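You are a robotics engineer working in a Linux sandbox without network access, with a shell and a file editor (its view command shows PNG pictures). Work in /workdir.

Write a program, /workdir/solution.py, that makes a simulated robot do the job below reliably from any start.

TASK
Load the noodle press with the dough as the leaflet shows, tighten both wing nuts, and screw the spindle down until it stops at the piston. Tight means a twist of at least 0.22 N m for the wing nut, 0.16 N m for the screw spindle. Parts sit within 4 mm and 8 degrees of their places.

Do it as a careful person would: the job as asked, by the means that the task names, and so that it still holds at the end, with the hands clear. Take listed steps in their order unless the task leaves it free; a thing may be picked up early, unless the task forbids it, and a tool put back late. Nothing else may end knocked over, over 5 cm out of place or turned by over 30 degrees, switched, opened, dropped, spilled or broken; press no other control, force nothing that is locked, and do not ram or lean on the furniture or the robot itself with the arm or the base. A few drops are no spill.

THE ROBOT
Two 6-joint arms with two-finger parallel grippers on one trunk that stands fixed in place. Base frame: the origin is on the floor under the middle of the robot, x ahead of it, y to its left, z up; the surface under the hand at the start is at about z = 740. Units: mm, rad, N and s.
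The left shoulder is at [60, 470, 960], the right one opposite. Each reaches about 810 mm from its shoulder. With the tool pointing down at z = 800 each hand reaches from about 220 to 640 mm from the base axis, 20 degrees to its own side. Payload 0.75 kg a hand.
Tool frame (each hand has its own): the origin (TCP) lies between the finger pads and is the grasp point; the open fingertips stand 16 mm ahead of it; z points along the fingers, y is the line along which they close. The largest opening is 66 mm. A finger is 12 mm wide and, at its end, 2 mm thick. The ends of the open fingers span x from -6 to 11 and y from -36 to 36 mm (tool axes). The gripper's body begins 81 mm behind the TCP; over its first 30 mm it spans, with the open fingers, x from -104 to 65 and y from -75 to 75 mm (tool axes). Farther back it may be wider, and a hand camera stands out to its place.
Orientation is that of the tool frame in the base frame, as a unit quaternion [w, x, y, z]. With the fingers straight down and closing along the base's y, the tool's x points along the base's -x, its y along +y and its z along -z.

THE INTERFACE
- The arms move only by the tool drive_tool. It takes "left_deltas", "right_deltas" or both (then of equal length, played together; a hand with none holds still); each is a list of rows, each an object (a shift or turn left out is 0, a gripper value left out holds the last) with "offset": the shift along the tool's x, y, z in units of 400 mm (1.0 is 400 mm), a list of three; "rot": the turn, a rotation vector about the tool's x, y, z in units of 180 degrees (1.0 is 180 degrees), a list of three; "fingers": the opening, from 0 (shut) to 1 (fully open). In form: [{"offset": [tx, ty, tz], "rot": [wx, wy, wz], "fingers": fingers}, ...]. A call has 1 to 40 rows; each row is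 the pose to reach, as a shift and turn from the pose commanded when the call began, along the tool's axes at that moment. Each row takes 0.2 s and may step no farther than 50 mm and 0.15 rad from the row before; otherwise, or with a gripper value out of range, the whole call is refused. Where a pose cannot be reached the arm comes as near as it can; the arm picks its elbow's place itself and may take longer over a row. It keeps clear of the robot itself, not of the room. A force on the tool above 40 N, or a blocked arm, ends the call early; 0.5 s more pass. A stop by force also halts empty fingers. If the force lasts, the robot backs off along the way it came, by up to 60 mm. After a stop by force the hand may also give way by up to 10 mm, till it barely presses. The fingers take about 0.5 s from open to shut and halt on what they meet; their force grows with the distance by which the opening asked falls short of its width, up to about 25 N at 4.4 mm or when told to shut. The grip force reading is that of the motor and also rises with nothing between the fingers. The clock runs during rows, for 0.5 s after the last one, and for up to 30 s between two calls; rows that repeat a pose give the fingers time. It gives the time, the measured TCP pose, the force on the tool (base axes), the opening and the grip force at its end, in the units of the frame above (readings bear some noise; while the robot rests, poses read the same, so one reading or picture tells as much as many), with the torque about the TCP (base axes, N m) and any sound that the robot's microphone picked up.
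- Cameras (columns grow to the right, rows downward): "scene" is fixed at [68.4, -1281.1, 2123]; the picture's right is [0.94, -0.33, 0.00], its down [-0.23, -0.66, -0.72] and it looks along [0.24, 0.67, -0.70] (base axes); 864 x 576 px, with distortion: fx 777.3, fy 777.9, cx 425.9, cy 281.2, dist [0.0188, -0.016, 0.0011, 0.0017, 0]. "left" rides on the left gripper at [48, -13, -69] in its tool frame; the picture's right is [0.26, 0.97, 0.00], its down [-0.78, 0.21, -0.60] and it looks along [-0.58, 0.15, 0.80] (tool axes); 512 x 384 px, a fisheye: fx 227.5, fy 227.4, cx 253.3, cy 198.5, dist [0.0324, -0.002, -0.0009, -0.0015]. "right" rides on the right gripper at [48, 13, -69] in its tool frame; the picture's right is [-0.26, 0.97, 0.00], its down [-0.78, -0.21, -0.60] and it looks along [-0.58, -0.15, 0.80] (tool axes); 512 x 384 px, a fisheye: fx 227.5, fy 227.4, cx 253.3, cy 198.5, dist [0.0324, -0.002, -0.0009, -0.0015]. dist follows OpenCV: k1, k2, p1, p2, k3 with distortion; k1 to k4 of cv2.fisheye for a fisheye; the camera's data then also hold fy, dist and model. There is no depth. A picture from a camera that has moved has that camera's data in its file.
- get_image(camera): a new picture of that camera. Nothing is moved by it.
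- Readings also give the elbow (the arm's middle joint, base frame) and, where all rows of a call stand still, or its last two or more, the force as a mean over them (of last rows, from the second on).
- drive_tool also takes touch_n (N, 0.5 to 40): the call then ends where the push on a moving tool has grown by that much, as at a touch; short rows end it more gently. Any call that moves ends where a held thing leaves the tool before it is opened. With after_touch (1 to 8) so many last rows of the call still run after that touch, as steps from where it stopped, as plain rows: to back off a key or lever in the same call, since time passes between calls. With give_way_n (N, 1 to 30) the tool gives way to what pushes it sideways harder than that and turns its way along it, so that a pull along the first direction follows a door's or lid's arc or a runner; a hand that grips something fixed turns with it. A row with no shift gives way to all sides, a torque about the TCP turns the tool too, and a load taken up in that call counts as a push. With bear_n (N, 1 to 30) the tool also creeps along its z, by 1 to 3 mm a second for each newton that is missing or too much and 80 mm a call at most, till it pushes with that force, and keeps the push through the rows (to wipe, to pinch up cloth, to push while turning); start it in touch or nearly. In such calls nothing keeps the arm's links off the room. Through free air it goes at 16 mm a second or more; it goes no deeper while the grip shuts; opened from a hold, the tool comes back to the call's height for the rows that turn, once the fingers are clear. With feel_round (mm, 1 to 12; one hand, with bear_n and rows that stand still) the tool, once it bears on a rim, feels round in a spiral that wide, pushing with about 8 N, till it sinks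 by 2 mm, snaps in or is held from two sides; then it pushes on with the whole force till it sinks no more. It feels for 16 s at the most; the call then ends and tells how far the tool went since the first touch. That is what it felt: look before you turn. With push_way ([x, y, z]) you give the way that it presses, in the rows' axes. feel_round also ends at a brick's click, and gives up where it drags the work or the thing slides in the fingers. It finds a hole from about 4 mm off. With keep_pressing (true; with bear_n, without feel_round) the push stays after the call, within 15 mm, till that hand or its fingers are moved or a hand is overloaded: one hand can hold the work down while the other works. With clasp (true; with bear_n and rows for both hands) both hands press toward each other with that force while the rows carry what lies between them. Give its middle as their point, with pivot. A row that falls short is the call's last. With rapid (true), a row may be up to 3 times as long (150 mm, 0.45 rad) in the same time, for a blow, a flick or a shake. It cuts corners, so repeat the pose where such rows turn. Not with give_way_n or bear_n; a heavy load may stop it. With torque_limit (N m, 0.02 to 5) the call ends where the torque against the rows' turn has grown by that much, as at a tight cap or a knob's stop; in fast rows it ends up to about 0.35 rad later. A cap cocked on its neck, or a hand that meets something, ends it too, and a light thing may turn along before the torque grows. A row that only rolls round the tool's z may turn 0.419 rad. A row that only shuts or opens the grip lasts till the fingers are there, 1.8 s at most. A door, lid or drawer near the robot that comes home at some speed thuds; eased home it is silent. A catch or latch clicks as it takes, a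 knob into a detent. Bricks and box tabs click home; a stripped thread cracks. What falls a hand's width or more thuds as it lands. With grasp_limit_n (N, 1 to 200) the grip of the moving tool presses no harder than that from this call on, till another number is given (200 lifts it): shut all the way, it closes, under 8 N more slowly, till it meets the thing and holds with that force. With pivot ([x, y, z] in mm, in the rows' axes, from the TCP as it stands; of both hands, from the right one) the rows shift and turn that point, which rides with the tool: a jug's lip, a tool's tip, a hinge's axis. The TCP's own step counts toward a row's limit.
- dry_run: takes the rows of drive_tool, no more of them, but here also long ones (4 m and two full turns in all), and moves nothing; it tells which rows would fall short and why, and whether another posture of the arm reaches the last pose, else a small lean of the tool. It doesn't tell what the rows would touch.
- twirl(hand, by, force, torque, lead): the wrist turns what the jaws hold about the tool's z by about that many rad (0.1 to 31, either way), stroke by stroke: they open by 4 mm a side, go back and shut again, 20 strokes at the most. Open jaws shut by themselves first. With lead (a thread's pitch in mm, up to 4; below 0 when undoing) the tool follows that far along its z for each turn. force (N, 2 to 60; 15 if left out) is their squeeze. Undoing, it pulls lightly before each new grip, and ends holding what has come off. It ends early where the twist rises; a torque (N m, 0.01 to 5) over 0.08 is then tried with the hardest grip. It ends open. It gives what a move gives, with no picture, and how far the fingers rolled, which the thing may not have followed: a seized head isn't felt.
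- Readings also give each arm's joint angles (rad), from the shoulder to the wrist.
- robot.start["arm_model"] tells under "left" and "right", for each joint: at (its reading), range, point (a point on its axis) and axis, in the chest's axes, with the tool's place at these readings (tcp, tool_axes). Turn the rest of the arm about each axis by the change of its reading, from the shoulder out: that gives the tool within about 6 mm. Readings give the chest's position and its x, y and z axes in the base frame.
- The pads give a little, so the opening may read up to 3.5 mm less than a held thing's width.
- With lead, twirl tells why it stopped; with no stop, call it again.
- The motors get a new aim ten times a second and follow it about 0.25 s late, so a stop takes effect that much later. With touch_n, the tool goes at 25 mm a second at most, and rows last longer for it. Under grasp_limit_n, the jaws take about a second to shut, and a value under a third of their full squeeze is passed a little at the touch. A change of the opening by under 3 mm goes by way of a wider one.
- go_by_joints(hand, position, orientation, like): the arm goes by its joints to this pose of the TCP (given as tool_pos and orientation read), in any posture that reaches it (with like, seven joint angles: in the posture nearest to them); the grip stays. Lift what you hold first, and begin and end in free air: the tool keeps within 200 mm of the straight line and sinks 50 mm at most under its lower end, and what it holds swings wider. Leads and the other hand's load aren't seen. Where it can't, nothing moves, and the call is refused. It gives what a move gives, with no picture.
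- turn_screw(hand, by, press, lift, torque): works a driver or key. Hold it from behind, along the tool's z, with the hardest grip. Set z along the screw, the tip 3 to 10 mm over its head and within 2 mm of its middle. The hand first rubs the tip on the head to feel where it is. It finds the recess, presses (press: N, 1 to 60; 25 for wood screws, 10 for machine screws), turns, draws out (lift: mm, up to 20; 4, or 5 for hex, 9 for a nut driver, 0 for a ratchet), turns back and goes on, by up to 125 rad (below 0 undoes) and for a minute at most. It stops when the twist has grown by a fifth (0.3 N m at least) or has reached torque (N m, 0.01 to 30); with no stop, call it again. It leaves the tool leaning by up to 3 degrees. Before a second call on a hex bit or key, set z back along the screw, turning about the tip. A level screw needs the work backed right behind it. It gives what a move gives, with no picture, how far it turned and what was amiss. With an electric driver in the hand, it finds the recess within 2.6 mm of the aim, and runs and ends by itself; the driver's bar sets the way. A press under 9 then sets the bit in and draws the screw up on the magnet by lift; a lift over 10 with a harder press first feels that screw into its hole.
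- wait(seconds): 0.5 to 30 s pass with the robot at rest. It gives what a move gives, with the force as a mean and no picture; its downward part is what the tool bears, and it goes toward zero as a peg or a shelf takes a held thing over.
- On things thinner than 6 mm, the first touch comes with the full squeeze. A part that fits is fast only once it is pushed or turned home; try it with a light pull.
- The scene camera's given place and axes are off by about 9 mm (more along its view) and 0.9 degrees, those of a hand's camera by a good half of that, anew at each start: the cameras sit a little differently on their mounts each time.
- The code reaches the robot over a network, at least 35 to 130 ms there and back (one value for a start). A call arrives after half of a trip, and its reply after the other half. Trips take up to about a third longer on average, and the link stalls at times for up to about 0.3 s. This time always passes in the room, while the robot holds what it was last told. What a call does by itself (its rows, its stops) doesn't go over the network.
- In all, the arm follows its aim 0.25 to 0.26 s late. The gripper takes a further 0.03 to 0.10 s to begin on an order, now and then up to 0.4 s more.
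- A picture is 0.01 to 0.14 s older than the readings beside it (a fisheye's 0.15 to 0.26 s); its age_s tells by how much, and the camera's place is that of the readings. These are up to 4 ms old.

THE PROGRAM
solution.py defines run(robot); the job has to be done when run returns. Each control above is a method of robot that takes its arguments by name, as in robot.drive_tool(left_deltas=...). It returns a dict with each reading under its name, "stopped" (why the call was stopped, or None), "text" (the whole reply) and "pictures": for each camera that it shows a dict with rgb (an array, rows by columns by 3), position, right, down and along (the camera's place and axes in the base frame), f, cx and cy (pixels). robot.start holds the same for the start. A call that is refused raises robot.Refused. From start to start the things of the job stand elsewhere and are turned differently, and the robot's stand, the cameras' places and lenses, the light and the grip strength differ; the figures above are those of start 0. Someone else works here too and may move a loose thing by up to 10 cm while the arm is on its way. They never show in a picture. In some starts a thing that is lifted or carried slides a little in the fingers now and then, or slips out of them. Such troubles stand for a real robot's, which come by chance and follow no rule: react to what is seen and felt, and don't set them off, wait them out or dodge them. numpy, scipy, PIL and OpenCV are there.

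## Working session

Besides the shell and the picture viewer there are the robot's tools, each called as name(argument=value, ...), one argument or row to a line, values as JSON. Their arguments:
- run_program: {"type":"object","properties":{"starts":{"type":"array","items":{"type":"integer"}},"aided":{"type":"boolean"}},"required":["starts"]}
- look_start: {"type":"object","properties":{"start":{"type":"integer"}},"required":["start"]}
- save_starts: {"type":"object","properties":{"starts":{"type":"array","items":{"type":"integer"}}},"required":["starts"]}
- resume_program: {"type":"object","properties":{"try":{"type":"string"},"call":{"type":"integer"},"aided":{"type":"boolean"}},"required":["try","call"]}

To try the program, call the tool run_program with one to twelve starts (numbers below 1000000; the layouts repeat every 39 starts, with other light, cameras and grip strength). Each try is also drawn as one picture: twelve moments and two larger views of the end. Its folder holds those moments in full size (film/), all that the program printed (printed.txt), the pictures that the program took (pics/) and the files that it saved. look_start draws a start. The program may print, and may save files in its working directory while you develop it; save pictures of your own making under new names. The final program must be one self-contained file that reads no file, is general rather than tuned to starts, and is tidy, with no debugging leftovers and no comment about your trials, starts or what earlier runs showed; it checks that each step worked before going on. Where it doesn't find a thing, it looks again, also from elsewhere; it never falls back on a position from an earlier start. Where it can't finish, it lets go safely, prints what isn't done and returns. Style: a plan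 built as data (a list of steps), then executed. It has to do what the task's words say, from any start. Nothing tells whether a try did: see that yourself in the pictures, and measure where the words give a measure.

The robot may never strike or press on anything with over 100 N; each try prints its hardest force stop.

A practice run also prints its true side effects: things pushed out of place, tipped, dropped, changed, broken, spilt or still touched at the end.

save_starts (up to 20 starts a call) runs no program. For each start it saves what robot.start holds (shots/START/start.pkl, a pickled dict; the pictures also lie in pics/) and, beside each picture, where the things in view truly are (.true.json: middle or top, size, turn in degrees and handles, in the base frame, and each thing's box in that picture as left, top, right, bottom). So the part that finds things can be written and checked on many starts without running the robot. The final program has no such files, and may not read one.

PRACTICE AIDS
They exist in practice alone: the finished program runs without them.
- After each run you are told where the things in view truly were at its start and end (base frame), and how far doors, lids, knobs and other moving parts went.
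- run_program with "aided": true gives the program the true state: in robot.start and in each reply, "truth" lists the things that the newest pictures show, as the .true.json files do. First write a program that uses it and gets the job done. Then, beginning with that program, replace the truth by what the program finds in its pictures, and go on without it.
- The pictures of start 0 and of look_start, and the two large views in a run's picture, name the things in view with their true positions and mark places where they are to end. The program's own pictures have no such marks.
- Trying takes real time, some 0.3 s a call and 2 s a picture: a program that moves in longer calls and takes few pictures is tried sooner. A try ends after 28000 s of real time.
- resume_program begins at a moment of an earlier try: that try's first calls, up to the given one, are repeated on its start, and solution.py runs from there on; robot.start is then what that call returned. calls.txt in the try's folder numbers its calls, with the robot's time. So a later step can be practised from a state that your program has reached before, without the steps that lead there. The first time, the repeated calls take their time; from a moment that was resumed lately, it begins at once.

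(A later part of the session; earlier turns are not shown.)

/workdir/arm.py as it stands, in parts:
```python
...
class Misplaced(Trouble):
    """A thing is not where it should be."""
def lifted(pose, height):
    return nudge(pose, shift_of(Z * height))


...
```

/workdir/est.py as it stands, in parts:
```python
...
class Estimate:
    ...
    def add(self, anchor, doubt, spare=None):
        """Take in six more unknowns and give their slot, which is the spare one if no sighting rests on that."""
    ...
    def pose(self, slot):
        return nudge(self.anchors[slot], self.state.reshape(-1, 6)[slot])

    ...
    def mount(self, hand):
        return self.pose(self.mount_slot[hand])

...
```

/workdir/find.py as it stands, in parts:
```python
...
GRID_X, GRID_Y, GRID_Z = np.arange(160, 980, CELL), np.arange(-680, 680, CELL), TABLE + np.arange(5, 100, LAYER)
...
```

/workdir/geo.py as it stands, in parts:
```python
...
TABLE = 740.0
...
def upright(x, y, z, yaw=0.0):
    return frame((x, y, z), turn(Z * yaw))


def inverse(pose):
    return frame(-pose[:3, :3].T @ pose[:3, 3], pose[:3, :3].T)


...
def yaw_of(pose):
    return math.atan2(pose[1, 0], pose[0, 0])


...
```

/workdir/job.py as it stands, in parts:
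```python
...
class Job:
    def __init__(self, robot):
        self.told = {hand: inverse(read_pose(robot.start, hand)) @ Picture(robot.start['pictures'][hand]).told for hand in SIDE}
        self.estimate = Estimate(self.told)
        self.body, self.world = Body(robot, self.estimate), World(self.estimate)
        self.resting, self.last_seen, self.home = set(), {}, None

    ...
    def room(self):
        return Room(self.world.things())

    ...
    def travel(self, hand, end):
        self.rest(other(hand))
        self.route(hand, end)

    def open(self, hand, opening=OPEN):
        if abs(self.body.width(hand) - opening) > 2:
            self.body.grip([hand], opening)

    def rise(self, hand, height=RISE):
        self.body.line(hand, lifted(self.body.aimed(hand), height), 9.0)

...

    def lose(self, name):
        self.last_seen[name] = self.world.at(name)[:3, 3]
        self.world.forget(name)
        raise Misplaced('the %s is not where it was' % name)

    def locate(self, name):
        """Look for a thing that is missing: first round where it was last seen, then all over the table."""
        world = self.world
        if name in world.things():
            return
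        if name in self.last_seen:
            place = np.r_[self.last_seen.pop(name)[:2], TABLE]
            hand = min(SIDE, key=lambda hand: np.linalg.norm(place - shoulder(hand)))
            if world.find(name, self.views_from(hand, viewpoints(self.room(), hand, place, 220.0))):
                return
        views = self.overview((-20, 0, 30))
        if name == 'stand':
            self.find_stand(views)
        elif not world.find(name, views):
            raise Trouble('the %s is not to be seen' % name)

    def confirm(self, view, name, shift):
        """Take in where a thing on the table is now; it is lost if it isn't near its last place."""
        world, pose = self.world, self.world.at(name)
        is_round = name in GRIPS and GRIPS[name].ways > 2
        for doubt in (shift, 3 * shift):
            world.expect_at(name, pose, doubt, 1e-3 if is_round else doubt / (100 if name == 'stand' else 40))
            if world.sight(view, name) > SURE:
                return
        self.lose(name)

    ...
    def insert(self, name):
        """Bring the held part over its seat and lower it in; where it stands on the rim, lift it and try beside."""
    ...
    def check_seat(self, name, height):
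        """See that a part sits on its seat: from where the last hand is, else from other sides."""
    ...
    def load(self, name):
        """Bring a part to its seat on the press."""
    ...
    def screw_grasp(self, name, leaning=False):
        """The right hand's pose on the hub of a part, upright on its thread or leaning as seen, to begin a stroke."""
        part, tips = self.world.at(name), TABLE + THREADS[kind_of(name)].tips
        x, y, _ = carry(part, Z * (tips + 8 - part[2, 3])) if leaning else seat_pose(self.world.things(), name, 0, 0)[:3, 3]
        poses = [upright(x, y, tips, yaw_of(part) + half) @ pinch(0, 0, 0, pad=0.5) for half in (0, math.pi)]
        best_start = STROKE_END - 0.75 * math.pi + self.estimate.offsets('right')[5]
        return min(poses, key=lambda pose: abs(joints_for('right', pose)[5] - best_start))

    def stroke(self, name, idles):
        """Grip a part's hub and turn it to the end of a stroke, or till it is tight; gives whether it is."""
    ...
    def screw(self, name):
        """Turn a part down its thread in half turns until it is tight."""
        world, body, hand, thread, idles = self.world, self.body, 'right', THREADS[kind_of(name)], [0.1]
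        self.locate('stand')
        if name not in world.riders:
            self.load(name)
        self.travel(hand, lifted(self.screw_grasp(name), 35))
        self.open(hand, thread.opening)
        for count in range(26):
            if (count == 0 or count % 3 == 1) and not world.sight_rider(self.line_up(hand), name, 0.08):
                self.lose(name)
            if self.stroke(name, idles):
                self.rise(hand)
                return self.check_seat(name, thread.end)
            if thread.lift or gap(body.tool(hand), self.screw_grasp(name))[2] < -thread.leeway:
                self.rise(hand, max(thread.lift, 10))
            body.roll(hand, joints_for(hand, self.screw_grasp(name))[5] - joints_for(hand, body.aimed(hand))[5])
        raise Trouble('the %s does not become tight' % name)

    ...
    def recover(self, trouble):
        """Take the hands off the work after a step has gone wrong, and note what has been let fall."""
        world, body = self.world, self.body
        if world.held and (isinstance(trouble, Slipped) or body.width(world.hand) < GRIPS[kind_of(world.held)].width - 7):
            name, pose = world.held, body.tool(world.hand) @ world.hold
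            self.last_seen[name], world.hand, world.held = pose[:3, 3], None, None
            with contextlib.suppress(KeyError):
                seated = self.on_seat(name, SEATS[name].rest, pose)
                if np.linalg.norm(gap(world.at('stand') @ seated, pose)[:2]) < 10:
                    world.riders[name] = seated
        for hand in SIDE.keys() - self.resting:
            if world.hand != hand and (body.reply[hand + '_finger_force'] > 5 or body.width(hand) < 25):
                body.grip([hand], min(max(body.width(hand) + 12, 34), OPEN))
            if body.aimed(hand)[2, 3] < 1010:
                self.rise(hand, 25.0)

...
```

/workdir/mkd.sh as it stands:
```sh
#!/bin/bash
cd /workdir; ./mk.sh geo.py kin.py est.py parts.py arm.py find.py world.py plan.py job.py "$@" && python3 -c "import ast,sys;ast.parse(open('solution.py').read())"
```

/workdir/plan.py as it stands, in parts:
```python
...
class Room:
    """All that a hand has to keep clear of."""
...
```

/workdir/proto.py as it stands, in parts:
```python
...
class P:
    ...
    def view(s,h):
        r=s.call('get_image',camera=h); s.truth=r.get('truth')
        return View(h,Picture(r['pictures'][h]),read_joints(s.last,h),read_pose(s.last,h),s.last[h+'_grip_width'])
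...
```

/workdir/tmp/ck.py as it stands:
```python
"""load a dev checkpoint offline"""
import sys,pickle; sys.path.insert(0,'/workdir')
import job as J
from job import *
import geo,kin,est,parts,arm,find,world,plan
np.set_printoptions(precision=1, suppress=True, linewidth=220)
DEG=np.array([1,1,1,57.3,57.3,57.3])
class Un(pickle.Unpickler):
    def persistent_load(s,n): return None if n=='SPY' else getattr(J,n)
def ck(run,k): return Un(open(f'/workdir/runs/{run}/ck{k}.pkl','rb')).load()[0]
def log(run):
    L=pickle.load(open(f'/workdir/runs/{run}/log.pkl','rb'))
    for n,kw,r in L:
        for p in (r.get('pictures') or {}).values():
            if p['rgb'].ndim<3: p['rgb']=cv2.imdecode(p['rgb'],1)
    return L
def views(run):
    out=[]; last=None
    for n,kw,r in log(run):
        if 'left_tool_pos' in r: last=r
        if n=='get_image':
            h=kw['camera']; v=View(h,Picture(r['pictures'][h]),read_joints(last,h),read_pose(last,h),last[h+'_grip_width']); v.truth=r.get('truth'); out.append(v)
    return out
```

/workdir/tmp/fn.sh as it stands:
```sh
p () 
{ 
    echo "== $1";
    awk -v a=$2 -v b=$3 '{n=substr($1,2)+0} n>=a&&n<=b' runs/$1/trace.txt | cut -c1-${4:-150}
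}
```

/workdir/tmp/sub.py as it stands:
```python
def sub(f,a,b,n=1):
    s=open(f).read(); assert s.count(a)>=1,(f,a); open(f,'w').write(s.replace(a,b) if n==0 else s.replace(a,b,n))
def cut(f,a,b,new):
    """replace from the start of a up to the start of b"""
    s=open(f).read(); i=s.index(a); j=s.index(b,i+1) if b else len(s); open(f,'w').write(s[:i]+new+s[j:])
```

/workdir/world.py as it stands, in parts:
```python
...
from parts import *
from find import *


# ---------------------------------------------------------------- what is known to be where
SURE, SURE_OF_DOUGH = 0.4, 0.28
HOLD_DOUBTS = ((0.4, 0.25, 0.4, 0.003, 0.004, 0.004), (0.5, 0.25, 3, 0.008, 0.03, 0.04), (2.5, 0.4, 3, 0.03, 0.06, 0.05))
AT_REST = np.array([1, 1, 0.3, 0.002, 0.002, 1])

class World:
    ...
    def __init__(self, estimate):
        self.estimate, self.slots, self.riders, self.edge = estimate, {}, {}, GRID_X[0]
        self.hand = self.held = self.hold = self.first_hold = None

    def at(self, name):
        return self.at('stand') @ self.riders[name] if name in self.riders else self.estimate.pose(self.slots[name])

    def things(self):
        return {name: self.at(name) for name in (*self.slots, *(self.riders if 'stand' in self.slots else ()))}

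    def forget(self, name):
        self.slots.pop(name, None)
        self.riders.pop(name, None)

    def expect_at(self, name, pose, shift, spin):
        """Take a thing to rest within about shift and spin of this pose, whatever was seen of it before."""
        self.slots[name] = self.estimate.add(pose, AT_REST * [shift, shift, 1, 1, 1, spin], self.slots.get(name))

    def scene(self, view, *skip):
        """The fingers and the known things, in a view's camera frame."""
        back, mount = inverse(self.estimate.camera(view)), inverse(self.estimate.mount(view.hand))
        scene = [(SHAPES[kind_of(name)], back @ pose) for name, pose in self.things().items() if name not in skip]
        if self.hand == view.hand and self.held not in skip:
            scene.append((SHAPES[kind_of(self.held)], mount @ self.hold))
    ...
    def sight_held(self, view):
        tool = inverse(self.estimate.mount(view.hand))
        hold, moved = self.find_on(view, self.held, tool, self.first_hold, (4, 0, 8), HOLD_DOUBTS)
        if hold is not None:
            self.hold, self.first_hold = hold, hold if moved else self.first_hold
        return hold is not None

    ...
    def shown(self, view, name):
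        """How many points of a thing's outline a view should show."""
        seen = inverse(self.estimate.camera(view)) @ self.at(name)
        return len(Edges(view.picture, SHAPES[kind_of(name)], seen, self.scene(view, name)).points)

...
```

View /workdir/tmp/m.png

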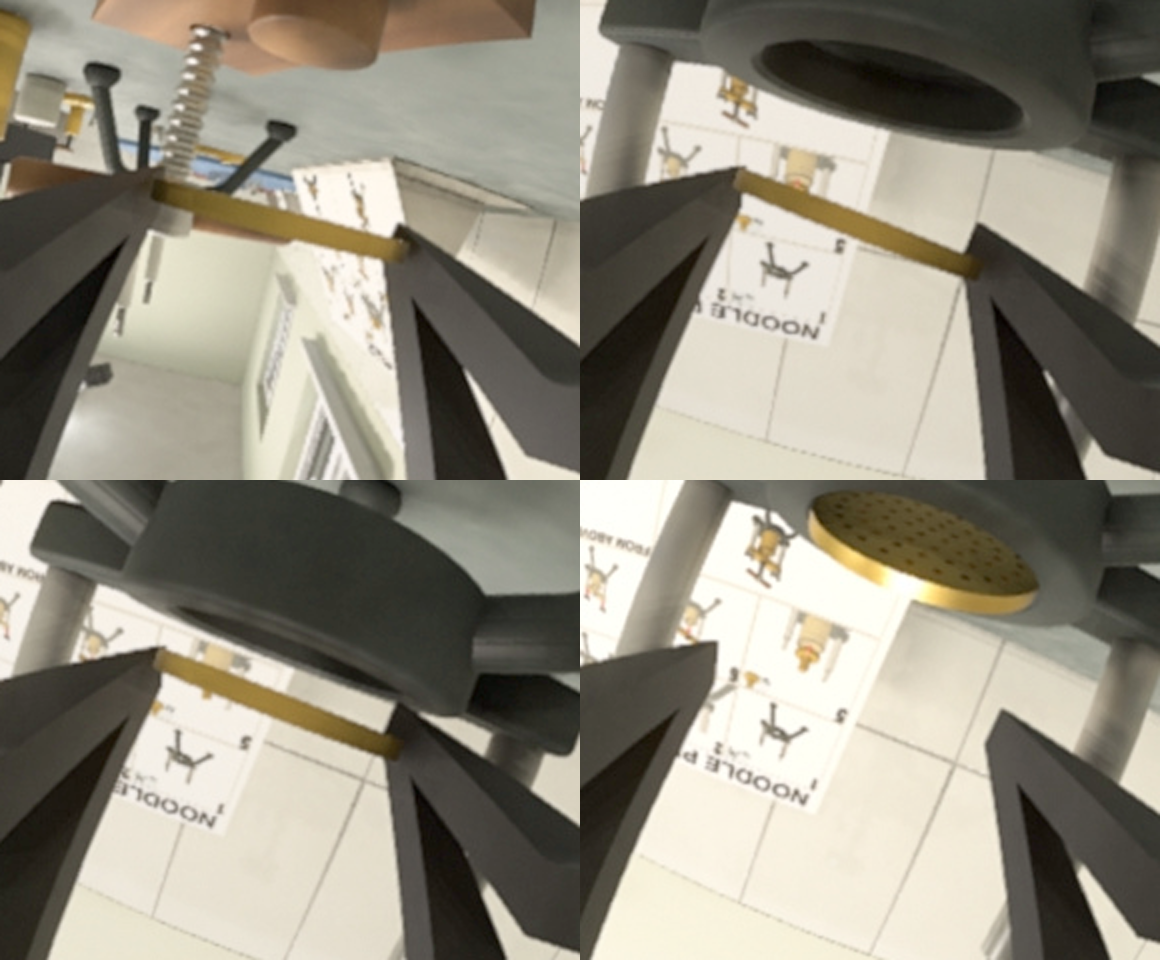

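```bash
cd /workdir && sed -n '1,412p' geo.py | sed -n '1,110p;225,412p'
```

```text
import contextlib
import functools
import itertools
import math
from collections import namedtuple

import numpy as np
import cv2
from scipy.linalg import block_diag
from scipy.spatial.transform import Rotation
from scipy.spatial import ConvexHull, cKDTree
from scipy.ndimage import map_coordinates

X, Y, Z = np.eye(3)
TABLE = 740.0


# ---------------------------------------------------------------- poses

def unit(v):
    v = np.asarray(v, float)
    return v / (np.linalg.norm(v, axis=-1, keepdims=True) + 1e-12)


def turn(vector):
    return Rotation.from_rotvec(vector).as_matrix()


def turn_of(matrix):
    return Rotation.from_matrix(matrix[:3, :3]).as_rotvec()


def frame(place=(0, 0, 0), axes=None):
    pose = np.eye(4)
    pose[:3, 3] = place
    if axes is not None:
        pose[:3, :3] = axes
    return pose


def upright(x, y, z, yaw=0.0):
    return frame((x, y, z), turn(Z * yaw))


def inverse(pose):
    return frame(-pose[:3, :3].T @ pose[:3, 3], pose[:3, :3].T)


def carry(pose, points):
    return np.asarray(points, float) @ pose[:3, :3].T + pose[:3, 3]


def nudge(pose, step):
    """The pose shifted by step[:3] and turned about its origin by step[3:], in the outer axes."""
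    return frame(pose[:3, 3] + step[:3], turn(step[3:]) @ pose[:3, :3])


def gap(pose, other):
    """The step that nudges other to pose."""
    return np.r_[pose[:3, 3] - other[:3, 3], turn_of(pose[:3, :3] @ other[:3, :3].T)]


def yaw_of(pose):
    return math.atan2(pose[1, 0], pose[0, 0])


def wrap(angle, period=2 * math.pi):
    return (angle + period / 2) % period - period / 2


def across(axis):
    u = unit(np.cross(axis, X if abs(axis[0]) < 0.9 else Y))
    return u, np.cross(axis, u)


# ---------------------------------------------------------------- solids

class Tube:
    """A round rod from a to b, with a bore if one is given."""

    def __init__(self, stuff, a, b, radius, bore=0.0, rims=(0, 1), count=None):
        self.stuff, self.a, self.b = stuff, np.array(a, float), np.array(b, float)
        self.radius, self.bore, self.rims = radius, bore, rims
        self.length = np.linalg.norm(self.b - self.a)
        self.axis = (self.b - self.a) / self.length
        self.round, self.long = count or (int(np.clip(2.5 * radius, 16, 60)), int(np.clip(self.length / 3.5, 2, 20)))

    def hit(self, eye, rays):
        start = eye - self.a
        height, climb = start @ self.axis, rays @ self.axis
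        climb = np.where(np.abs(climb) < 1e-9, 1e-9, climb)
        ends = -height / climb, (self.length - height) / climb
        flat = start - height * self.axis
        a, b = np.maximum(1 - climb ** 2, 1e-12), rays @ flat

        def span(radius):
            square = b * b - a * (flat @ flat - radius * radius)
            root = np.sqrt(np.maximum(square, 0))
            return np.where(square > 0, (-b - root) / a, np.inf), np.where(square > 0, (-b + root) / a, -np.inf)

        near, far = span(self.radius)
        near, far = np.maximum(near, np.minimum(*ends)), np.minimum(far, np.maximum(*ends))
        if self.bore:
            enter, leave = span(self.bore)
            near = np.where((near > enter) & (near < leave), leave, near)
        return np.where((near < far) & (near > 0), near, np.inf)

    def outline(self, eye):
        u, v = across(self.axis)
        angles = np.arange(self.round)[:, None] * 2 * math.pi / self.round
    def rays(self, pixels):
        pixels = np.atleast_2d(pixels).astype(float)
        flat = (pixels - self.middle) / self.focus
        if not self.fisheye:
            for _ in range(4):
                flat = flat + (pixels - self.pixels(np.column_stack([flat, np.ones(len(flat))]))) / self.focus
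            return unit(np.column_stack([flat, np.ones(len(flat))]))
        bent = np.linalg.norm(flat, axis=1) + 1e-9
        angle, k = bent, self.lens
        for _ in range(4):
            s = angle ** 2
            angle = bent / (1 + s * (k[0] + s * (k[1] + s * (k[2] + s * k[3]))))
        return np.column_stack([flat * (np.sin(angle) / bent)[:, None], np.cos(angle)])

    def inside(self, pixels, margin=3):
        good = np.all((pixels > margin) & (pixels < [self.width - 1 - margin, self.height - 1 - margin]), axis=-1)
        if self.fisheye:
            good &= np.linalg.norm(pixels - self.middle, axis=-1) < 250 - margin
        return good

    def sample(self, pixels):
        flat = pixels.reshape(-1, 2).T[::-1]
        planes = [map_coordinates(self.colour[:, :, c], flat, order=1, mode='nearest') for c in range(3)]
        return np.stack(planes, axis=-1).reshape(pixels.shape[:-1] + (3,))


def outline_of(solids, eye):
    parts = [solid.outline(eye) for solid in solids]
    return np.vstack([p[0] for p in parts]), np.vstack([p[1] for p in parts])


class Edges:
    """The visible edge points of a model at a pose, with what lies on either side of each."""

    def __init__(self, picture, solids, pose, others=()):
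        points, ways = outline_of(solids, inverse(pose)[:3, 3])
        seen = carry(pose, points)
        pixels = picture.pixels(seen)
        along = picture.pixels(seen + 0.05 * ways @ pose[:3, :3].T) - pixels
        index = np.flatnonzero(picture.inside(pixels) & (seen[:, 2] > 0))
        points, seen, pixels, along = points[index], seen[index], pixels[index], unit(along[index])
        normals = np.column_stack([-along[:, 1], along[:, 0]])
        scene, distance = [(solids, pose)] + list(others), np.linalg.norm(seen, axis=1)
        probes = np.vstack([pixels + s * normals for s in (-1.5, -0.15, 0.15, 1.5)])
        depth, stuff = (a.reshape(4, -1) for a in cast(scene, np.zeros(3), picture.rays(probes)))
        near = np.minimum(depth, distance + 400)
        visible = np.maximum(near[1], near[2]) > distance - 0.6
        kink = np.abs(near[0] + near[3] - 2 * distance) > 0.7 * 1.5 * distance / picture.focus[0]
        keep = visible & ((kink & (stuff[0] != DOUGH)) | (stuff[0] != stuff[3]))
        self.index, self.points, self.pixels, self.normals = index[keep], points[keep], pixels[keep], normals[keep]
        self.behind, self.ahead = stuff[0, keep], stuff[3, keep]
        self.step = (np.abs(near[1] - near[2]) > 2)[keep]


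GREY = np.array([0.3, 0.5, 0.2])
YELLOW = np.array([0.6, 0.4, -1.0])
RED = np.array([1.2, -0.8, -0.4])


def contrast_rule(behind, ahead):
    """The colour change expected across an edge from one stuff to another; zero where it may be any."""
    if behind == ahead:
        return np.zeros(3)
    for stuff, colour in ((FINGER, -GREY), (BRASS, YELLOW), (WOOD, RED), (DOUGH, GREY), (SHINE, GREY), (IRON, -GREY)):
        if stuff in (behind, ahead):
            if stuff == IRON and POST in (behind, ahead):
                break
            return colour if stuff == ahead else -colour
    return np.zeros(3)


RULES = np.array([[contrast_rule(a, b) for b in range(9)] for a in range(9)])


def edge_scores(picture, edges, offsets):
    """How much each place along each edge point's normal looks like that edge, from 0 toward 1."""
    along = edges.normals[:, None, ::-1] * [1, -1]
    line = edges.pixels[:, None] + offsets[None, :, None] * edges.normals[:, None]
    wide = np.concatenate([line[:, :1] - np.array([1.0, 0.5])[:, None] * edges.normals[:, None], line,
                           line[:, -1:] + np.array([0.5, 1.0])[:, None] * edges.normals[:, None]], axis=1)
    colours = sum(picture.sample(wide + k * along) for k in (-1, 0, 1)) / 3
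    change = colours[:, 4:] - colours[:, :-4]
    rule = RULES[edges.behind, edges.ahead]
    score = np.where(rule.any(axis=1)[:, None], np.einsum('nsc,nc->ns', change, rule),
                     np.linalg.norm(change, axis=2) / math.sqrt(3))
    level = (colours[:, 2:-2] @ GREY).mean(axis=1, keepdims=True)
    return np.maximum(score, 0) / (0.1 * level + 6) * picture.inside(line, 1)


def match(picture, edges, reach):
    """For each edge point the shift along its normal to the edge in the picture, and how sure that is."""
    offsets = np.arange(-math.ceil(reach) - 0.5, math.ceil(reach) + 0.6, 0.5)
    score = edge_scores(picture, edges, offsets)
    before, here, after = score[:, :-2], score[:, 1:-1], score[:, 2:]
    merit = np.where((here >= before) & (here > after), here / (1 + here), 0) * np.exp(-(offsets[1:-1] / reach) ** 2)
    rows, best = np.arange(len(score)), merit.argmax(axis=1)
    a, b, c = before[rows, best], here[rows, best], after[rows, best]
    shift = offsets[1:-1][best] + 0.25 * (a - c) / np.minimum(a - 2 * b + c, -1e-9) * (merit[rows, best] > 0)
    return shift, np.where(merit[rows, best] > 0, b * b / (0.25 + b * b), 0)


def fit(picture, solids, pose, spread, others=(), reaches=(6, 4, 3, 2, 2), anchor=None):
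    """Refine a model's pose in the camera's frame to the picture's edges.

    spread is a 6 x k matrix whose columns are the steps (as for nudge) that the pose may be off from the anchor,
    one standard deviation each. Gives the pose, the share of edge points that agree, and their information matrix.
    """
    anchor = pose if anchor is None else anchor
    state = np.linalg.lstsq(spread, gap(pose, anchor), rcond=None)[0]
    share, information = 0.0, np.zeros((6, 6))
    for reach in reaches:
        pose = nudge(anchor, spread @ state)
        edges = Edges(picture, solids, pose, others)
        if len(edges.points) < 8:
            return pose, 0.0, np.zeros((6, 6))
        shift, sure = match(picture, edges, reach)
        slope = slopes(picture, edges, pose)
        lever, step = slope @ spread, np.zeros(len(state))
        for width in (reach, reach / 2, max(reach / 3, 0.7), max(reach / 4, 0.6)):
            weight = sure / (1 + ((shift - lever @ step) / width) ** 2) ** 2 / 1.5 ** 2
            step = np.linalg.solve(lever.T * weight @ lever + np.eye(len(state)), lever.T * weight @ shift - state)
        state = state + step
        share = float(np.mean(sure * (np.abs(shift - lever @ step) < 1.0)))
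        information = slope.T * weight @ slope
    return nudge(anchor, spread @ state), share, information


def slopes(picture, edges, pose):
    """How far each edge point moves along its normal, in pixels, for a nudge of the pose."""
    seen = carry(pose, edges.points)
    shift = np.column_stack([np.sum((picture.pixels(seen + 0.01 * axis) - edges.pixels) * edges.normals, axis=1)
                             for axis in (X, Y, Z)]) / 0.01
    return np.hstack([shift, np.cross(seen - pose[:3, 3], shift)])


def search(picture, solids, pose, steps, others=()):
    """Of the pose nudged by each of the steps, the one whose edges agree best with the picture, and how well."""
    edges = Edges(picture, solids, pose, others)
    if len(edges.points) < 8:
        return pose, 0.0
    pick = np.linspace(0, len(edges.points) - 1, min(len(edges.points), 220)).astype(int)
    arms = edges.points[pick] @ pose[:3, :3].T
    turned = np.einsum('kij,nj->kni', Rotation.from_rotvec(steps[:, 3:]).as_matrix(), arms)
    pixels = picture.pixels((turned + (pose[:3, 3] + steps[:, :3])[:, None]).reshape(-1, 3)).reshape(len(steps), -1, 2)
    good = picture.inside(pixels)
    cols, rows = (np.clip(np.rint(pixels[..., k]).astype(int), 0, n - 1) for k, n in enumerate((picture.width, picture.height)))
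    soft = cv2.GaussianBlur(picture.colour, (0, 0), 1.2)
    level = 0.1 * soft @ GREY + 6
    slope_x, slope_y = (cv2.Sobel(soft, cv2.CV_32F, *way) / (2.5 * level[..., None]) for way in ((1, 0), (0, 1)))
    normals, rule = edges.normals[pick].astype(np.float32), RULES[edges.behind, edges.ahead][pick]
    change = slope_x[rows, cols] * normals[:, :1] + slope_y[rows, cols] * normals[:, 1:]
    score = np.where(rule.any(axis=1), np.einsum('knc,nc->kn', change, rule), 0.6 * np.linalg.norm(change, axis=2) / math.sqrt(3))
    merit = np.mean(good * score / (1 + np.abs(score)), axis=1)
    return nudge(pose, steps[merit.argmax()]), float(merit.max())


def lattice(*ranges):
    """All sums of one step from each range; a range is (six-vector, how far either way, how many values)."""
    steps = np.zeros((1, 6))
    for way, far, count in ranges:
        steps = (steps[:, None] + np.linspace(-far, far, count)[:, None] * way).reshape(-1, 6)
    return steps


def shift_of(way):
    return np.r_[way, 0, 0, 0]


def spin_of(axis):
    return np.r_[0, 0, 0, axis]


def hunt(picture, solids, pose, spread, others=(), budget=9000):
    """Search three standard deviations round a pose, along the ways that show most in the picture; then fit."""
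    edges = Edges(picture, solids, pose, others)
    if len(edges.points) < 12:
        return pose, 0.0, np.zeros((6, 6))
    _, sizes, ways = np.linalg.svd(slopes(picture, edges, pose) @ spread / math.sqrt(len(edges.points)), full_matrices=False)
    halves, best = np.floor(2.0 * sizes + 0.3), pose
    while halves.any():
        used = halves.copy()
        while np.prod(2 * used + 1) > budget:
            used = np.floor(used * 0.9)
        steps = lattice(*[(spread @ way, 1.5 * half / size, int(2 * count + 1))
                          for way, size, half, count in zip(ways, sizes, halves, used) if count])
        best, _ = search(picture, solids, best, steps, others)
        halves = np.where(used < halves, np.ceil(halves / (used + 1)), 0) if np.any(used < halves) else 0 * halves
    return fit(picture, solids, best, 3 * spread, others, (4, 3, 2, 2), pose)
```

```bash
cd /workdir && cat kin.py | sed -n '1,74p' | grep -n "def \|\"\"\"" ; . tmp/fn.sh; p 035_start68 33 71 170; p 035_start64 364 408 170
```

```text
11:def shoulder(hand):
15:def about_y(angle):
20:def about_z(angle):
25:def chain(hand, q):
26:    """The tool's pose at six joint angles, and a point on each joint's axis with that axis."""
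39:def joints_for(hand, pose):
40:    """The joint angles that reach the pose with the elbow up and the wrist unflipped, or come nearest to it."""
53:def stretch(hand, pose):
57:def bearing(hand, place):
62:def pointing(place, yaw, lean=0.0, toward=None):
63:    """Fingers down with the tool's -x along yaw, then leant so that they point toward that heading."""
68:def read_pose(reply, hand):
73:def read_joints(reply, hand):
== 035_start68
#33 t52   sight stand p14 0.81 [563.5  26. ] 4.1 d [ 3.5 -2. ] 
#33 t52   sight stand p14 0.81 [566.   23.3] 0.8 d [ 2.6 -2.7] 
#33 t52   sight stand p14 0.77 [566.8  24.1] -0.1 d [0.8 0.8] 
#33 t52  find stand True
#33 t52   sight stand p14 0.81 [567.2  23.8] 0.1 d [ 0.4 -0.4] 
#33 t52   sight stand p14 0.78 [567.3  23.9] 0.1 d [0.2 0.2] 
#33 t52   sight stand p14 0.81 [567.5  23.7] 0.0 d [ 0.2 -0.2] 
#33 t52   sight stand p14 0.80 [568.1  23.4] -0.2 d [ 0.5 -0.3] 
#33 t52   sight stand p14 0.81 [568.4  23.6] -0.1 d [0.3 0.3] 
#33 t52   sight stand p14 0.83 [568.4  23.5] -0.1 d [ 0.1 -0.2] 
#33 t52   sight stand p14 0.75 [568.9  23.6] 0.1 d [0.4 0.2] 
#33 t52   sight stand p14 0.82 [568.9  23.7] 0.0 d [-0.   0.1] 
#33 t52   sight stand p14 0.84 [569.2  23.1] 0.1 d [ 0.3 -0.6] 
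#33 t52   sight barrel p14 0.73 [361.7  60.5] 0.0 d [1.7 0.5] TRUE [362.0, 58.0] z0.0 yaw-92.0 tilt0
#33 t52   sight barrel p14 0.70 [361.4  60. ] 0.0 d [-0.3 -0.6] TRUE [362.0, 58.0] z0.0 yaw-92.0 tilt0
#33 t52   sight barrel p14 0.76 [361.4  59.9] 0.0 d [-0.  -0.1] TRUE [362.0, 58.0] z0.0 yaw-92.0 tilt0
#33 t52  find barrel True
#33 t52   sight dough p14 0.71 [450.3  17.4] -0.0 d [-1.7  1.4] TRUE [450.0, 17.0] z0.0 yaw35.0 tilt0
#33 t52   sight dough p14 0.76 [450.5  17.6] -0.0 d [0.2 0.2] TRUE [450.0, 17.0] z0.0 yaw35.0 tilt0
#33 t52   sight dough p14 0.98 [450.5  18.3] -0.0 d [-0.   0.7] TRUE [450.0, 17.0] z0.0 yaw35.0 tilt0
#33 t52  find dough True
#33 t52   sight disc p14 0.96 [606.5 295.7] 0.0 d [-1.5 -0.3] TRUE [605.0, 294.0] z40.0 yaw75.0 tilt0
#33 t52   sight disc p14 0.94 [606.4 296.1] 0.0 d [-0.   0.4] TRUE [605.0, 294.0] z40.0 yaw75.0 tilt0
#33 t52   sight disc p14 0.82 [606.5 296.1] 0.0 d [0. 0.] TRUE [605.0, 294.0] z40.0 yaw75.0 tilt0
#33 t52  find disc True
#33 t52   sight spindle p14 0.59 [590.6 236.9] 164.3 d [-1.4  0.9] TRUE [589.0, 236.0] z0.0 yaw-15.0 tilt0
#33 t52   sight spindle p14 0.66 [590.7 237.4] 164.5 d [0.  0.6] TRUE [589.0, 236.0] z0.0 yaw-15.0 tilt0
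#33 t52   sight spindle p14 0.69 [590.7 237.7] 164.5 d [0.1 0.3] TRUE [589.0, 236.0] z0.0 yaw-15.0 tilt0
#33 t52  find spindle True
#33 t52   sight block p14 0.89 [598.  265.6] 74.9 d [6.  1.6] TRUE [597.0, 265.0] z0.0 yaw-105.0 tilt0
#33 t52   sight block p14 0.88 [598.4 266.3] 74.9 d [0.5 0.7] TRUE [597.0, 265.0] z0.0 yaw-105.0 tilt0
#33 t52   sight block p14 0.81 [598.7 266.4] 74.8 d [0.3 0.1] TRUE [597.0, 265.0] z0.0 yaw-105.0 tilt0
#33 t52  find block True
#33 t52   sight bar p14 0.79 [ 657.8 -237.5] 89.5 d [1.8 2.5] TRUE [657.0, -239.0] z0.0 yaw-90.0 tilt0
#33 t52   sight bar p14 0.79 [ 657.9 -237.7] 89.7 d [ 0.  -0.3] TRUE [657.0, -239.0] z0.0 yaw-90.0 tilt0
#33 t52   sight bar p14 0.82 [ 657.8 -237.7] 89.7 d [-0.   0.1] TRUE [657.0, -239.0] z0.0 yaw-90.0 tilt0
#33 t52  find bar True
#33 t52   sight piston p14 0.90 [ 498.3 -213.6] -0.0 d [-1.7  6.4] TRUE [497.0, -212.0] z0.0 yaw-148.0 tilt0
#33 t52   sight piston p14 0.89 [ 498.1 -213.3] 0.0 d [-0.2  0.3] TRUE [497.0, -212.0] z0.0 yaw-148.0 tilt0
#33 t52   sight piston p14 0.84 [ 498.5 -213.1] -0.0 d [0.4 0.2] TRUE [497.0, -212.0] z0.0 yaw-148.0 tilt0
#33 t52  find piston True
#33 t52   sight saucer p14 0.98 [470.  339.3] 0.0 d [2.  3.3] 
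#33 t52   sight saucer p14 0.97 [469.6 339.1] 0.0 d [-0.4 -0.2] 
#33 t52   sight saucer p14 0.96 [469.6 339.2] 0.0 d [-0.  0.] 
#33 t52  find saucer True
#33 t52   sight leaflet p14 0.85 [ 824.9 -198. ] 2.5 d [ 0.9 -2. ] 
#33 t52   sight leaflet p14 0.73 [ 824.8 -199. ] 2.6 d [-0.  -1.1] 
#33 t52   sight leaflet p14 0.74 [ 824.9 -198.9] 2.6 d [0.1 0.2] 
#33 t52  find leaflet True
#33 t52   sight nut 1 p14 0.83 [ 478.8 -345.3] 115.5 d [-1.2 -1.3] TRUE [478.0, -347.0] z0.0 yaw-65.0 tilt0
#33 t52   sight nut 1 p14 0.82 [ 478.5 -345.3] 115.5 d [-0.3 -0. ] TRUE [478.0, -347.0] z0.0 yaw-65.0 tilt0
#33 t52   sight nut 1 p14 0.83 [ 478.5 -345.6] 115.3 d [-0.  -0.3] TRUE [478.0, -347.0] z0.0 yaw-65.0 tilt0
#33 t52  find nut 1 True
#33 t52   sight nut 2 p14 0.84 [ 527.4 -135.1] 153.6 d [-0.6 -3.1] TRUE [527.0, -137.0] z0.0 yaw-24.0 tilt0
#33 t52   sight nut 2 p14 0.77 [ 527.7 -135.5] 154.9 d [ 0.3 -0.4] TRUE [527.0, -137.0] z0.0 yaw-24.0 tilt0
#33 t52   sight nut 2 p14 0.80 [ 527.3 -135.7] 155.1 d [-0.4 -0.2] TRUE [527.0, -137.0] z0.0 yaw-24.0 tilt0
#33 t52  find nut 2 True
#33 t52 STEP 2 lay the disc in the ring
#33 t52  plan disc left merit 3.2 lean -49 side 0 yaw -180
#36 t83   sight disc p15 0.95 [606.2 296.2] 90.0 d [-0.6  1.2] TRUE [605.0, 294.0] z40.0 yaw75.0 tilt0
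#37 t86   alight hop30 [ 0.5  0.8  0.4 -0.1  0.1  0.3] F [-8.4, 0.3, 2.9]
#38 t86   sight disc p16 0.82 [605.9 296.6] 90.0 d [-0.3  0.4] TRUE [605.0, 294.0] z40.0 yaw75.0 tilt0
#39 t88   grip [(51.8, 32.8)] F [[-9.8, -0.9, 2.5]]
#40 t90 STOPPED stopped in row 5 (left hand): the held thing left the tool; the commanded pose is now the measured one
#42 t92 RECOVER stopped in row 5 (left hand): the held thing left the tool; the commanded pose is now the measured one
#50 t109   sight disc p19 0.96 [607.8 295.4] 0.0 d [-0.2 -0.6] TRUE [607.0, 294.0] z40.0 yaw74.0 tilt0
#50 t109   sight disc p19 0.96 [608.1 295.1] 0.0 d [ 0.3 -0.2] TRUE [607.0, 294.0] z40.0 yaw74.0 tilt0
#50 t109   sight disc p19 0.96 [608.3 295.3] 0.0 d [0.2 0.2] TRUE [607.0, 294.0] z40.0 yaw74.0 tilt0
#50 t109  find disc True
#50 t109  plan disc left merit 3.2 lean -49 side 0 yaw -180
#52 t117   sight disc p20 0.94 [607.9 296.5] 90.0 d [-0.4  1.2] TRUE [607.0, 294.0] z40.0 yaw74.0 tilt0
#53 t120   alight hop30 [ 1.   1.   1.7 -0.1 -0.3  0. ] F [-6.0, 0.3, 2.6]
#54 t120   sight disc p21 0.85 [607.5 296.5] 90.0 d [-0.4 -0. ] TRUE [607.0, 294.0] z40.0 yaw74.0 tilt0
#55 t122   grip [(51.9, 33.1)] F [[-6.2, 0.0, 3.5]]
#57 t123   held disc p22 0.89  d [ 0.3  0.3 -0.  -0.   0.1 -0. ]  tilt 0.5 TRUE [608.0, 294.0] z73.0 yaw74.0 tilt0
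#60 t135   held disc p23 0.98  d [ 0.8  0.2  1.1 -0.   0.1  0. ]  tilt 0.3 TRUE [572.0, 20.0] z120.0 yaw162.0 tilt0
#60 t135   sight stand p23 0.64 [570.1  20.9] -0.5 d [-0.7  0.3] 
#61 t137   alight hop10 [-0.8  1.5 -3.   0.2  0.3  0. ] F [-1.9, 4.2, 1.6]
#62 t137   held disc p24 0.97  d [ 0.9  0.3  1.3 -0.   0.1  0. ]  tilt 0.3 TRUE [569.0, 22.0] z107.0 yaw161.0 tilt1
#62 t137   sight stand p24 0.74 [569.9  21.1] -0.4 d [-0.2  0.2] 
#63 t140   alight hop10 [ 0.6  2.  -1.2  0.5  0.1  0.1] F [-5.7, 7.5, 2.9]
#64 t142   alight hop10 [ 1.3  0.5  1.1 -0.3 -0.3  0.4] F [1.3, -0.9, 1.7]
#65 t144   alight hop10 [ 1.3  0.4 -0.1 -0.2 -0.1  0. ] F [0.9, -1.2, 1.2]
#66 t146   alight hop10 [ 1.4  0.1  0.3 -0.  -0.1 -0. ] F [1.7, -1.7, 0.9]
#67 t148   alight hop10 [ 0.3  0.9  2.2 -0.2  0.   0.2] F [0.7, -1.2, 2.0]
#68 t150   alight hop10 [ 0.5  0.9  0.5  0.1 -0.   0. ] F [0.8, -2.0, 0.9]
#71 t152   sight stand p25 0.76 [570.   20.8] -0.5 d [ 0.1 -0.3] 
#71 t152   rider disc p25 0.97  d [ 0.3  0.8  1.   0.  -0.1  0. ] [ 0.3  0.8 84. ] tilt 0.1 TRUE [570.0, 21.0] z83.0 yaw162.0 tilt0
#71 t152 STEP 3 stand the barrel on the disc
#71 t152  plan barrel left merit 4.6 lean 63 side 0 yaw 0
== 035_start64
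#364 t661   sight stand p80 0.76 [ 412.3 -128.3] 0.4 d [ 1.5 -0.2] 
#364 t661   rider nut 2 p80 0.39 0.35 0.65 MOVED d [-0.  -0.3  4.3 -0.4 -2.6 39.6] [ -0.  -58.3 198.1] tilt 2.6 TRUE [415.0, -187.0] z195.0 yaw-138.0 tilt0
#364 t661 STEP 12 set the spindle into the bar
#364 t661  plan spindle left merit 6.6 lean -56 side 0 yaw 130
#369 t672   sight spindle p81 0.64 [537.2 164.9] 176.0 d [-0.9  0.3] TRUE [539.0, 165.0] z0.0 yaw-4.0 tilt0
#370 t676   alight hop30 [-0.1  1.4 -1.4  0.2  0.1  0.2] F [-2.5, 3.6, 3.4]
#371 t676   sight spindle p82 0.55 [537.3 164.9] 176.0 d [ 0.2 -0. ] TRUE [539.0, 165.0] z0.0 yaw-4.0 tilt0
#372 t677   grip [(18.1, 21.6)] F [[-2.4, 2.3, 2.0]]
#374 t679   held spindle p83 0.04 0.25 0.61 MOVED d [-30.    0.5 -16.9  -1.5 -20.1   0.5]  tilt 19.8 TRUE [537.0, 164.0] z-4.0 yaw-4.0 tilt5
#375 t680 STOPPED stopped in row 1 (left hand): the held thing left the tool; the commanded pose is now the measured one
#377 t682 RECOVER stopped in row 1 (left hand): the held thing left the tool; the commanded pose is now the measured one
#385 t699   sight spindle p86 0.65 [533.8 162.7] -5.0 d [-10.2   2.7] TRUE [537.0, 164.0] z-4.0 yaw-4.0 tilt5
#385 t699   sight spindle p86 0.63 [533.4 162.8] -5.2 d [-0.4  0.1] TRUE [537.0, 164.0] z-4.0 yaw-4.0 tilt5
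#385 t699   sight spindle p86 0.68 [533.3 162.8] -5.1 d [-0.1 -0. ] TRUE [537.0, 164.0] z-4.0 yaw-4.0 tilt5
#385 t699  find spindle True
#385 t699  plan spindle left merit 6.6 lean -56 side 0 yaw 130
#388 t706   sight spindle p87 0.63 [532.2 163.2] 175.5 d [-1.1  0.4] TRUE [537.0, 164.0] z-4.0 yaw-4.0 tilt5
#389 t710   alight hop30 [ 0.2  1.  -1.2  0.1  0.3  0.3] F [-3.6, 3.8, 3.3]
#390 t710   sight spindle p88 0.54 [532.3 163.4] 175.1 d [0.1 0.2] TRUE [537.0, 164.0] z-4.0 yaw-4.0 tilt5
#391 t711   grip [(18.3, 22.5)] F [[-0.2, 1.6, 0.7]]
#393 t713   held spindle p89 0.54 0.71 0.7 MOVED d [ 1.9 -2.2  3.4  1.6  2.7  1.3]  tilt 3.5 TRUE [536.0, 163.0] z31.0 yaw-4.0 tilt5
#395 t716   held spindle p90 0.6 0.62 0.56  d [-0.1 -0.2  0.1  0.1  0.1  0.1]  tilt 0.3 TRUE [443.0, -94.0] z238.0 yaw-39.0 tilt1
#395 t716   sight stand p90 0.66 [ 413.2 -129.5] -0.3 d [ 0.9 -1.2] 
#397 t721   alight hop10 [-0.4 -1.3 -5.3  0.5  0.2 -0.1] F [2.4, -5.0, 1.3]
#398 t721   held spindle p91 0.61 0.71 0.71 MOVED d [ 0.2 -0.1  2.2  0.4  0.9 -0.1]  tilt 0.6 TRUE [414.0, -130.0] z204.0 yaw-40.0 tilt1
#398 t721   sight stand p91 0.76 [ 413.5 -130.1] -0.6 d [ 0.2 -0.6] 
#399 t723   alight hop15 [-1.  -3.3  5.  -0.6 -0.3 -0.5] F [3.2, -7.8, 6.5]
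#401 t726   alight hop15 [-0.1 -0.4  6.6 -0.5 -0.   0.3] F [1.9, -6.2, 0.6]
#403 t729   alight hop15 [ 0.6  0.2  3.2 -0.3 -0.1  0.2] F [-1.4, 2.4, 1.7]
#404 t729   held spindle p92 0.66 0.67 0.67  d [-0.3  0.2 -0.3 -0.  -0.4 -0.1]  tilt 0.3 TRUE [414.0, -127.0] z199.0 yaw-40.0 tilt1
#408 t734   sight stand p93 0.79 [ 413.5 -129.4] -0.1 d [0.1 0.7] 
#408 t734   rider spindle p93 0.7 0.74 0.75  d [ 0.1 -0.4 -0.3  0.7 -0.  -0.5] [ -0.6  -0.3 187.7] tilt 0.5 TRUE [415.0, -130.0] z188.0 yaw-40.0 tilt0
#408 t734 STEP 13 screw the spindle down to the piston
```

```bash
cd /workdir && cat > tmp/e1.py <<'E'
import sys; sys.path.insert(0,'tmp')
from sub import sub
sub('world.py','''        self.estimate, self.slots, self.riders, self.edge = estimate, {}, {}, GRID_X[0]
''','''        self.estimate, self.slots, self.riders, self.last_seen, self.edge = estimate, {}, {}, {}, GRID_X[0]
''')
sub('world.py','''    def forget(self, name):
        self.slots.pop(name, None)
        self.riders.pop(name, None)
''','''    def forget(self, name):
        self.slots.pop(name, None)
        self.riders.pop(name, None)

    def lose(self, name):
        """Note that a thing is missing; till it is found, the hands still keep clear of where it was."""
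        self.last_seen.update(self.things())
        self.forget(name)
        raise Misplaced('the %s is not where it was' % name)

    def obstacles(self):
        return {name: pose for name, pose in {**self.last_seen, **self.things()}.items() if name != self.held}
''')
sub('world.py','from find import *\n','from find import *\nfrom arm import *\n')
sub('world.py','''HOLD_DOUBTS = ((0.4, 0.25, 0.4, 0.003, 0.004, 0.004), (0.5, 0.25, 3, 0.008, 0.03, 0.04), (2.5, 0.4, 3, 0.03, 0.06, 0.05))''',
'''HOLD_DOUBTS = ((0.4, 0.25, 0.4, 0.003, 0.004, 0.004), (0.5, 0.25, 3, 0.008, 0.03, 0.04), (2.5, 0.4, 3, 0.03, 0.06, 0.05))
DISC_DOUBTS = ((0.4, 0.25, 0.4, 0.003, 0.004, 0.004), (0.3, 0.25, 2, 0.06, 0.06, 0.004), (1.2, 0.4, 3, 0.08, 0.1, 0.004))''')
sub('world.py','''self.first_hold, (4, 0, 8), HOLD_DOUBTS)''','''self.first_hold, (4, 0, 8), doubts)''')
sub('world.py','''        tool = inverse(self.estimate.mount(view.hand))
''','''        tool, doubts = inverse(self.estimate.mount(view.hand)), DISC_DOUBTS if self.held == 'disc' else HOLD_DOUBTS
''')
sub('job.py','''        self.resting, self.last_seen, self.home = set(), {}, None''','''        self.resting, self.tight, self.home = set(), set(), None''')
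sub('job.py','return Room(self.world.things())','return Room(self.world.obstacles())')
sub('job.py','''    def lose(self, name):
        self.last_seen[name] = self.world.at(name)[:3, 3]
        self.world.forget(name)
        raise Misplaced('the %s is not where it was' % name)

''','')
s=open('job.py').read().replace('self.lose(','world.lose('); open('job.py','w').write(s)
sub('job.py','''        if name in self.last_seen:
            place = np.r_[self.last_seen.pop(name)[:2], TABLE]
''','''        if name in world.last_seen and name != 'stand':
            place = np.r_[world.last_seen[name][:2, 3], TABLE]
''')
sub('job.py','''            self.last_seen[name], world.hand, world.held = pose[:3, 3], None, None
''','''            world.last_seen[name], world.hand, world.held = upright(*pose[:2, 3], TABLE, yaw_of(pose)), None, None
''')
sub('job.py','''        if name not in world.riders:
            self.load(name)
        self.travel(hand, lifted(self.screw_grasp(name), 35))
''','''        if name not in world.riders:
            self.load(name)
        elif name in self.tight:
            with contextlib.suppress(Misplaced):
                return self.check_seat(name, thread.end)
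        self.travel(hand, lifted(self.screw_grasp(name), 35))
''')
sub('job.py','''            if self.stroke(name, idles):
                self.rise(hand)
''','''            if self.stroke(name, idles):
                self.tight.add(name)
                self.rise(hand)
''')
E
python3 tmp/e1.py && cat mkd.sh && ./mkd.sh debug.py && cat > tmp/d2.py <<'E'
import sys; sys.path.insert(0,'/workdir/tmp')
from ck import *
V=views('035_start65'); j=ck('035_start65',13); w=j.world
for p in range(97,103): print(p,w.shown(V[p-1],'stand'))
E
python3 tmp/d2.py
```

```text
#!/bin/bash
cd /workdir; ./mk.sh geo.py kin.py est.py parts.py arm.py find.py world.py plan.py job.py "$@" && python3 -c "import ast,sys;ast.parse(open('solution.py').read())"
97 150
98 172
99 175
100 175
101 171
102 153
```

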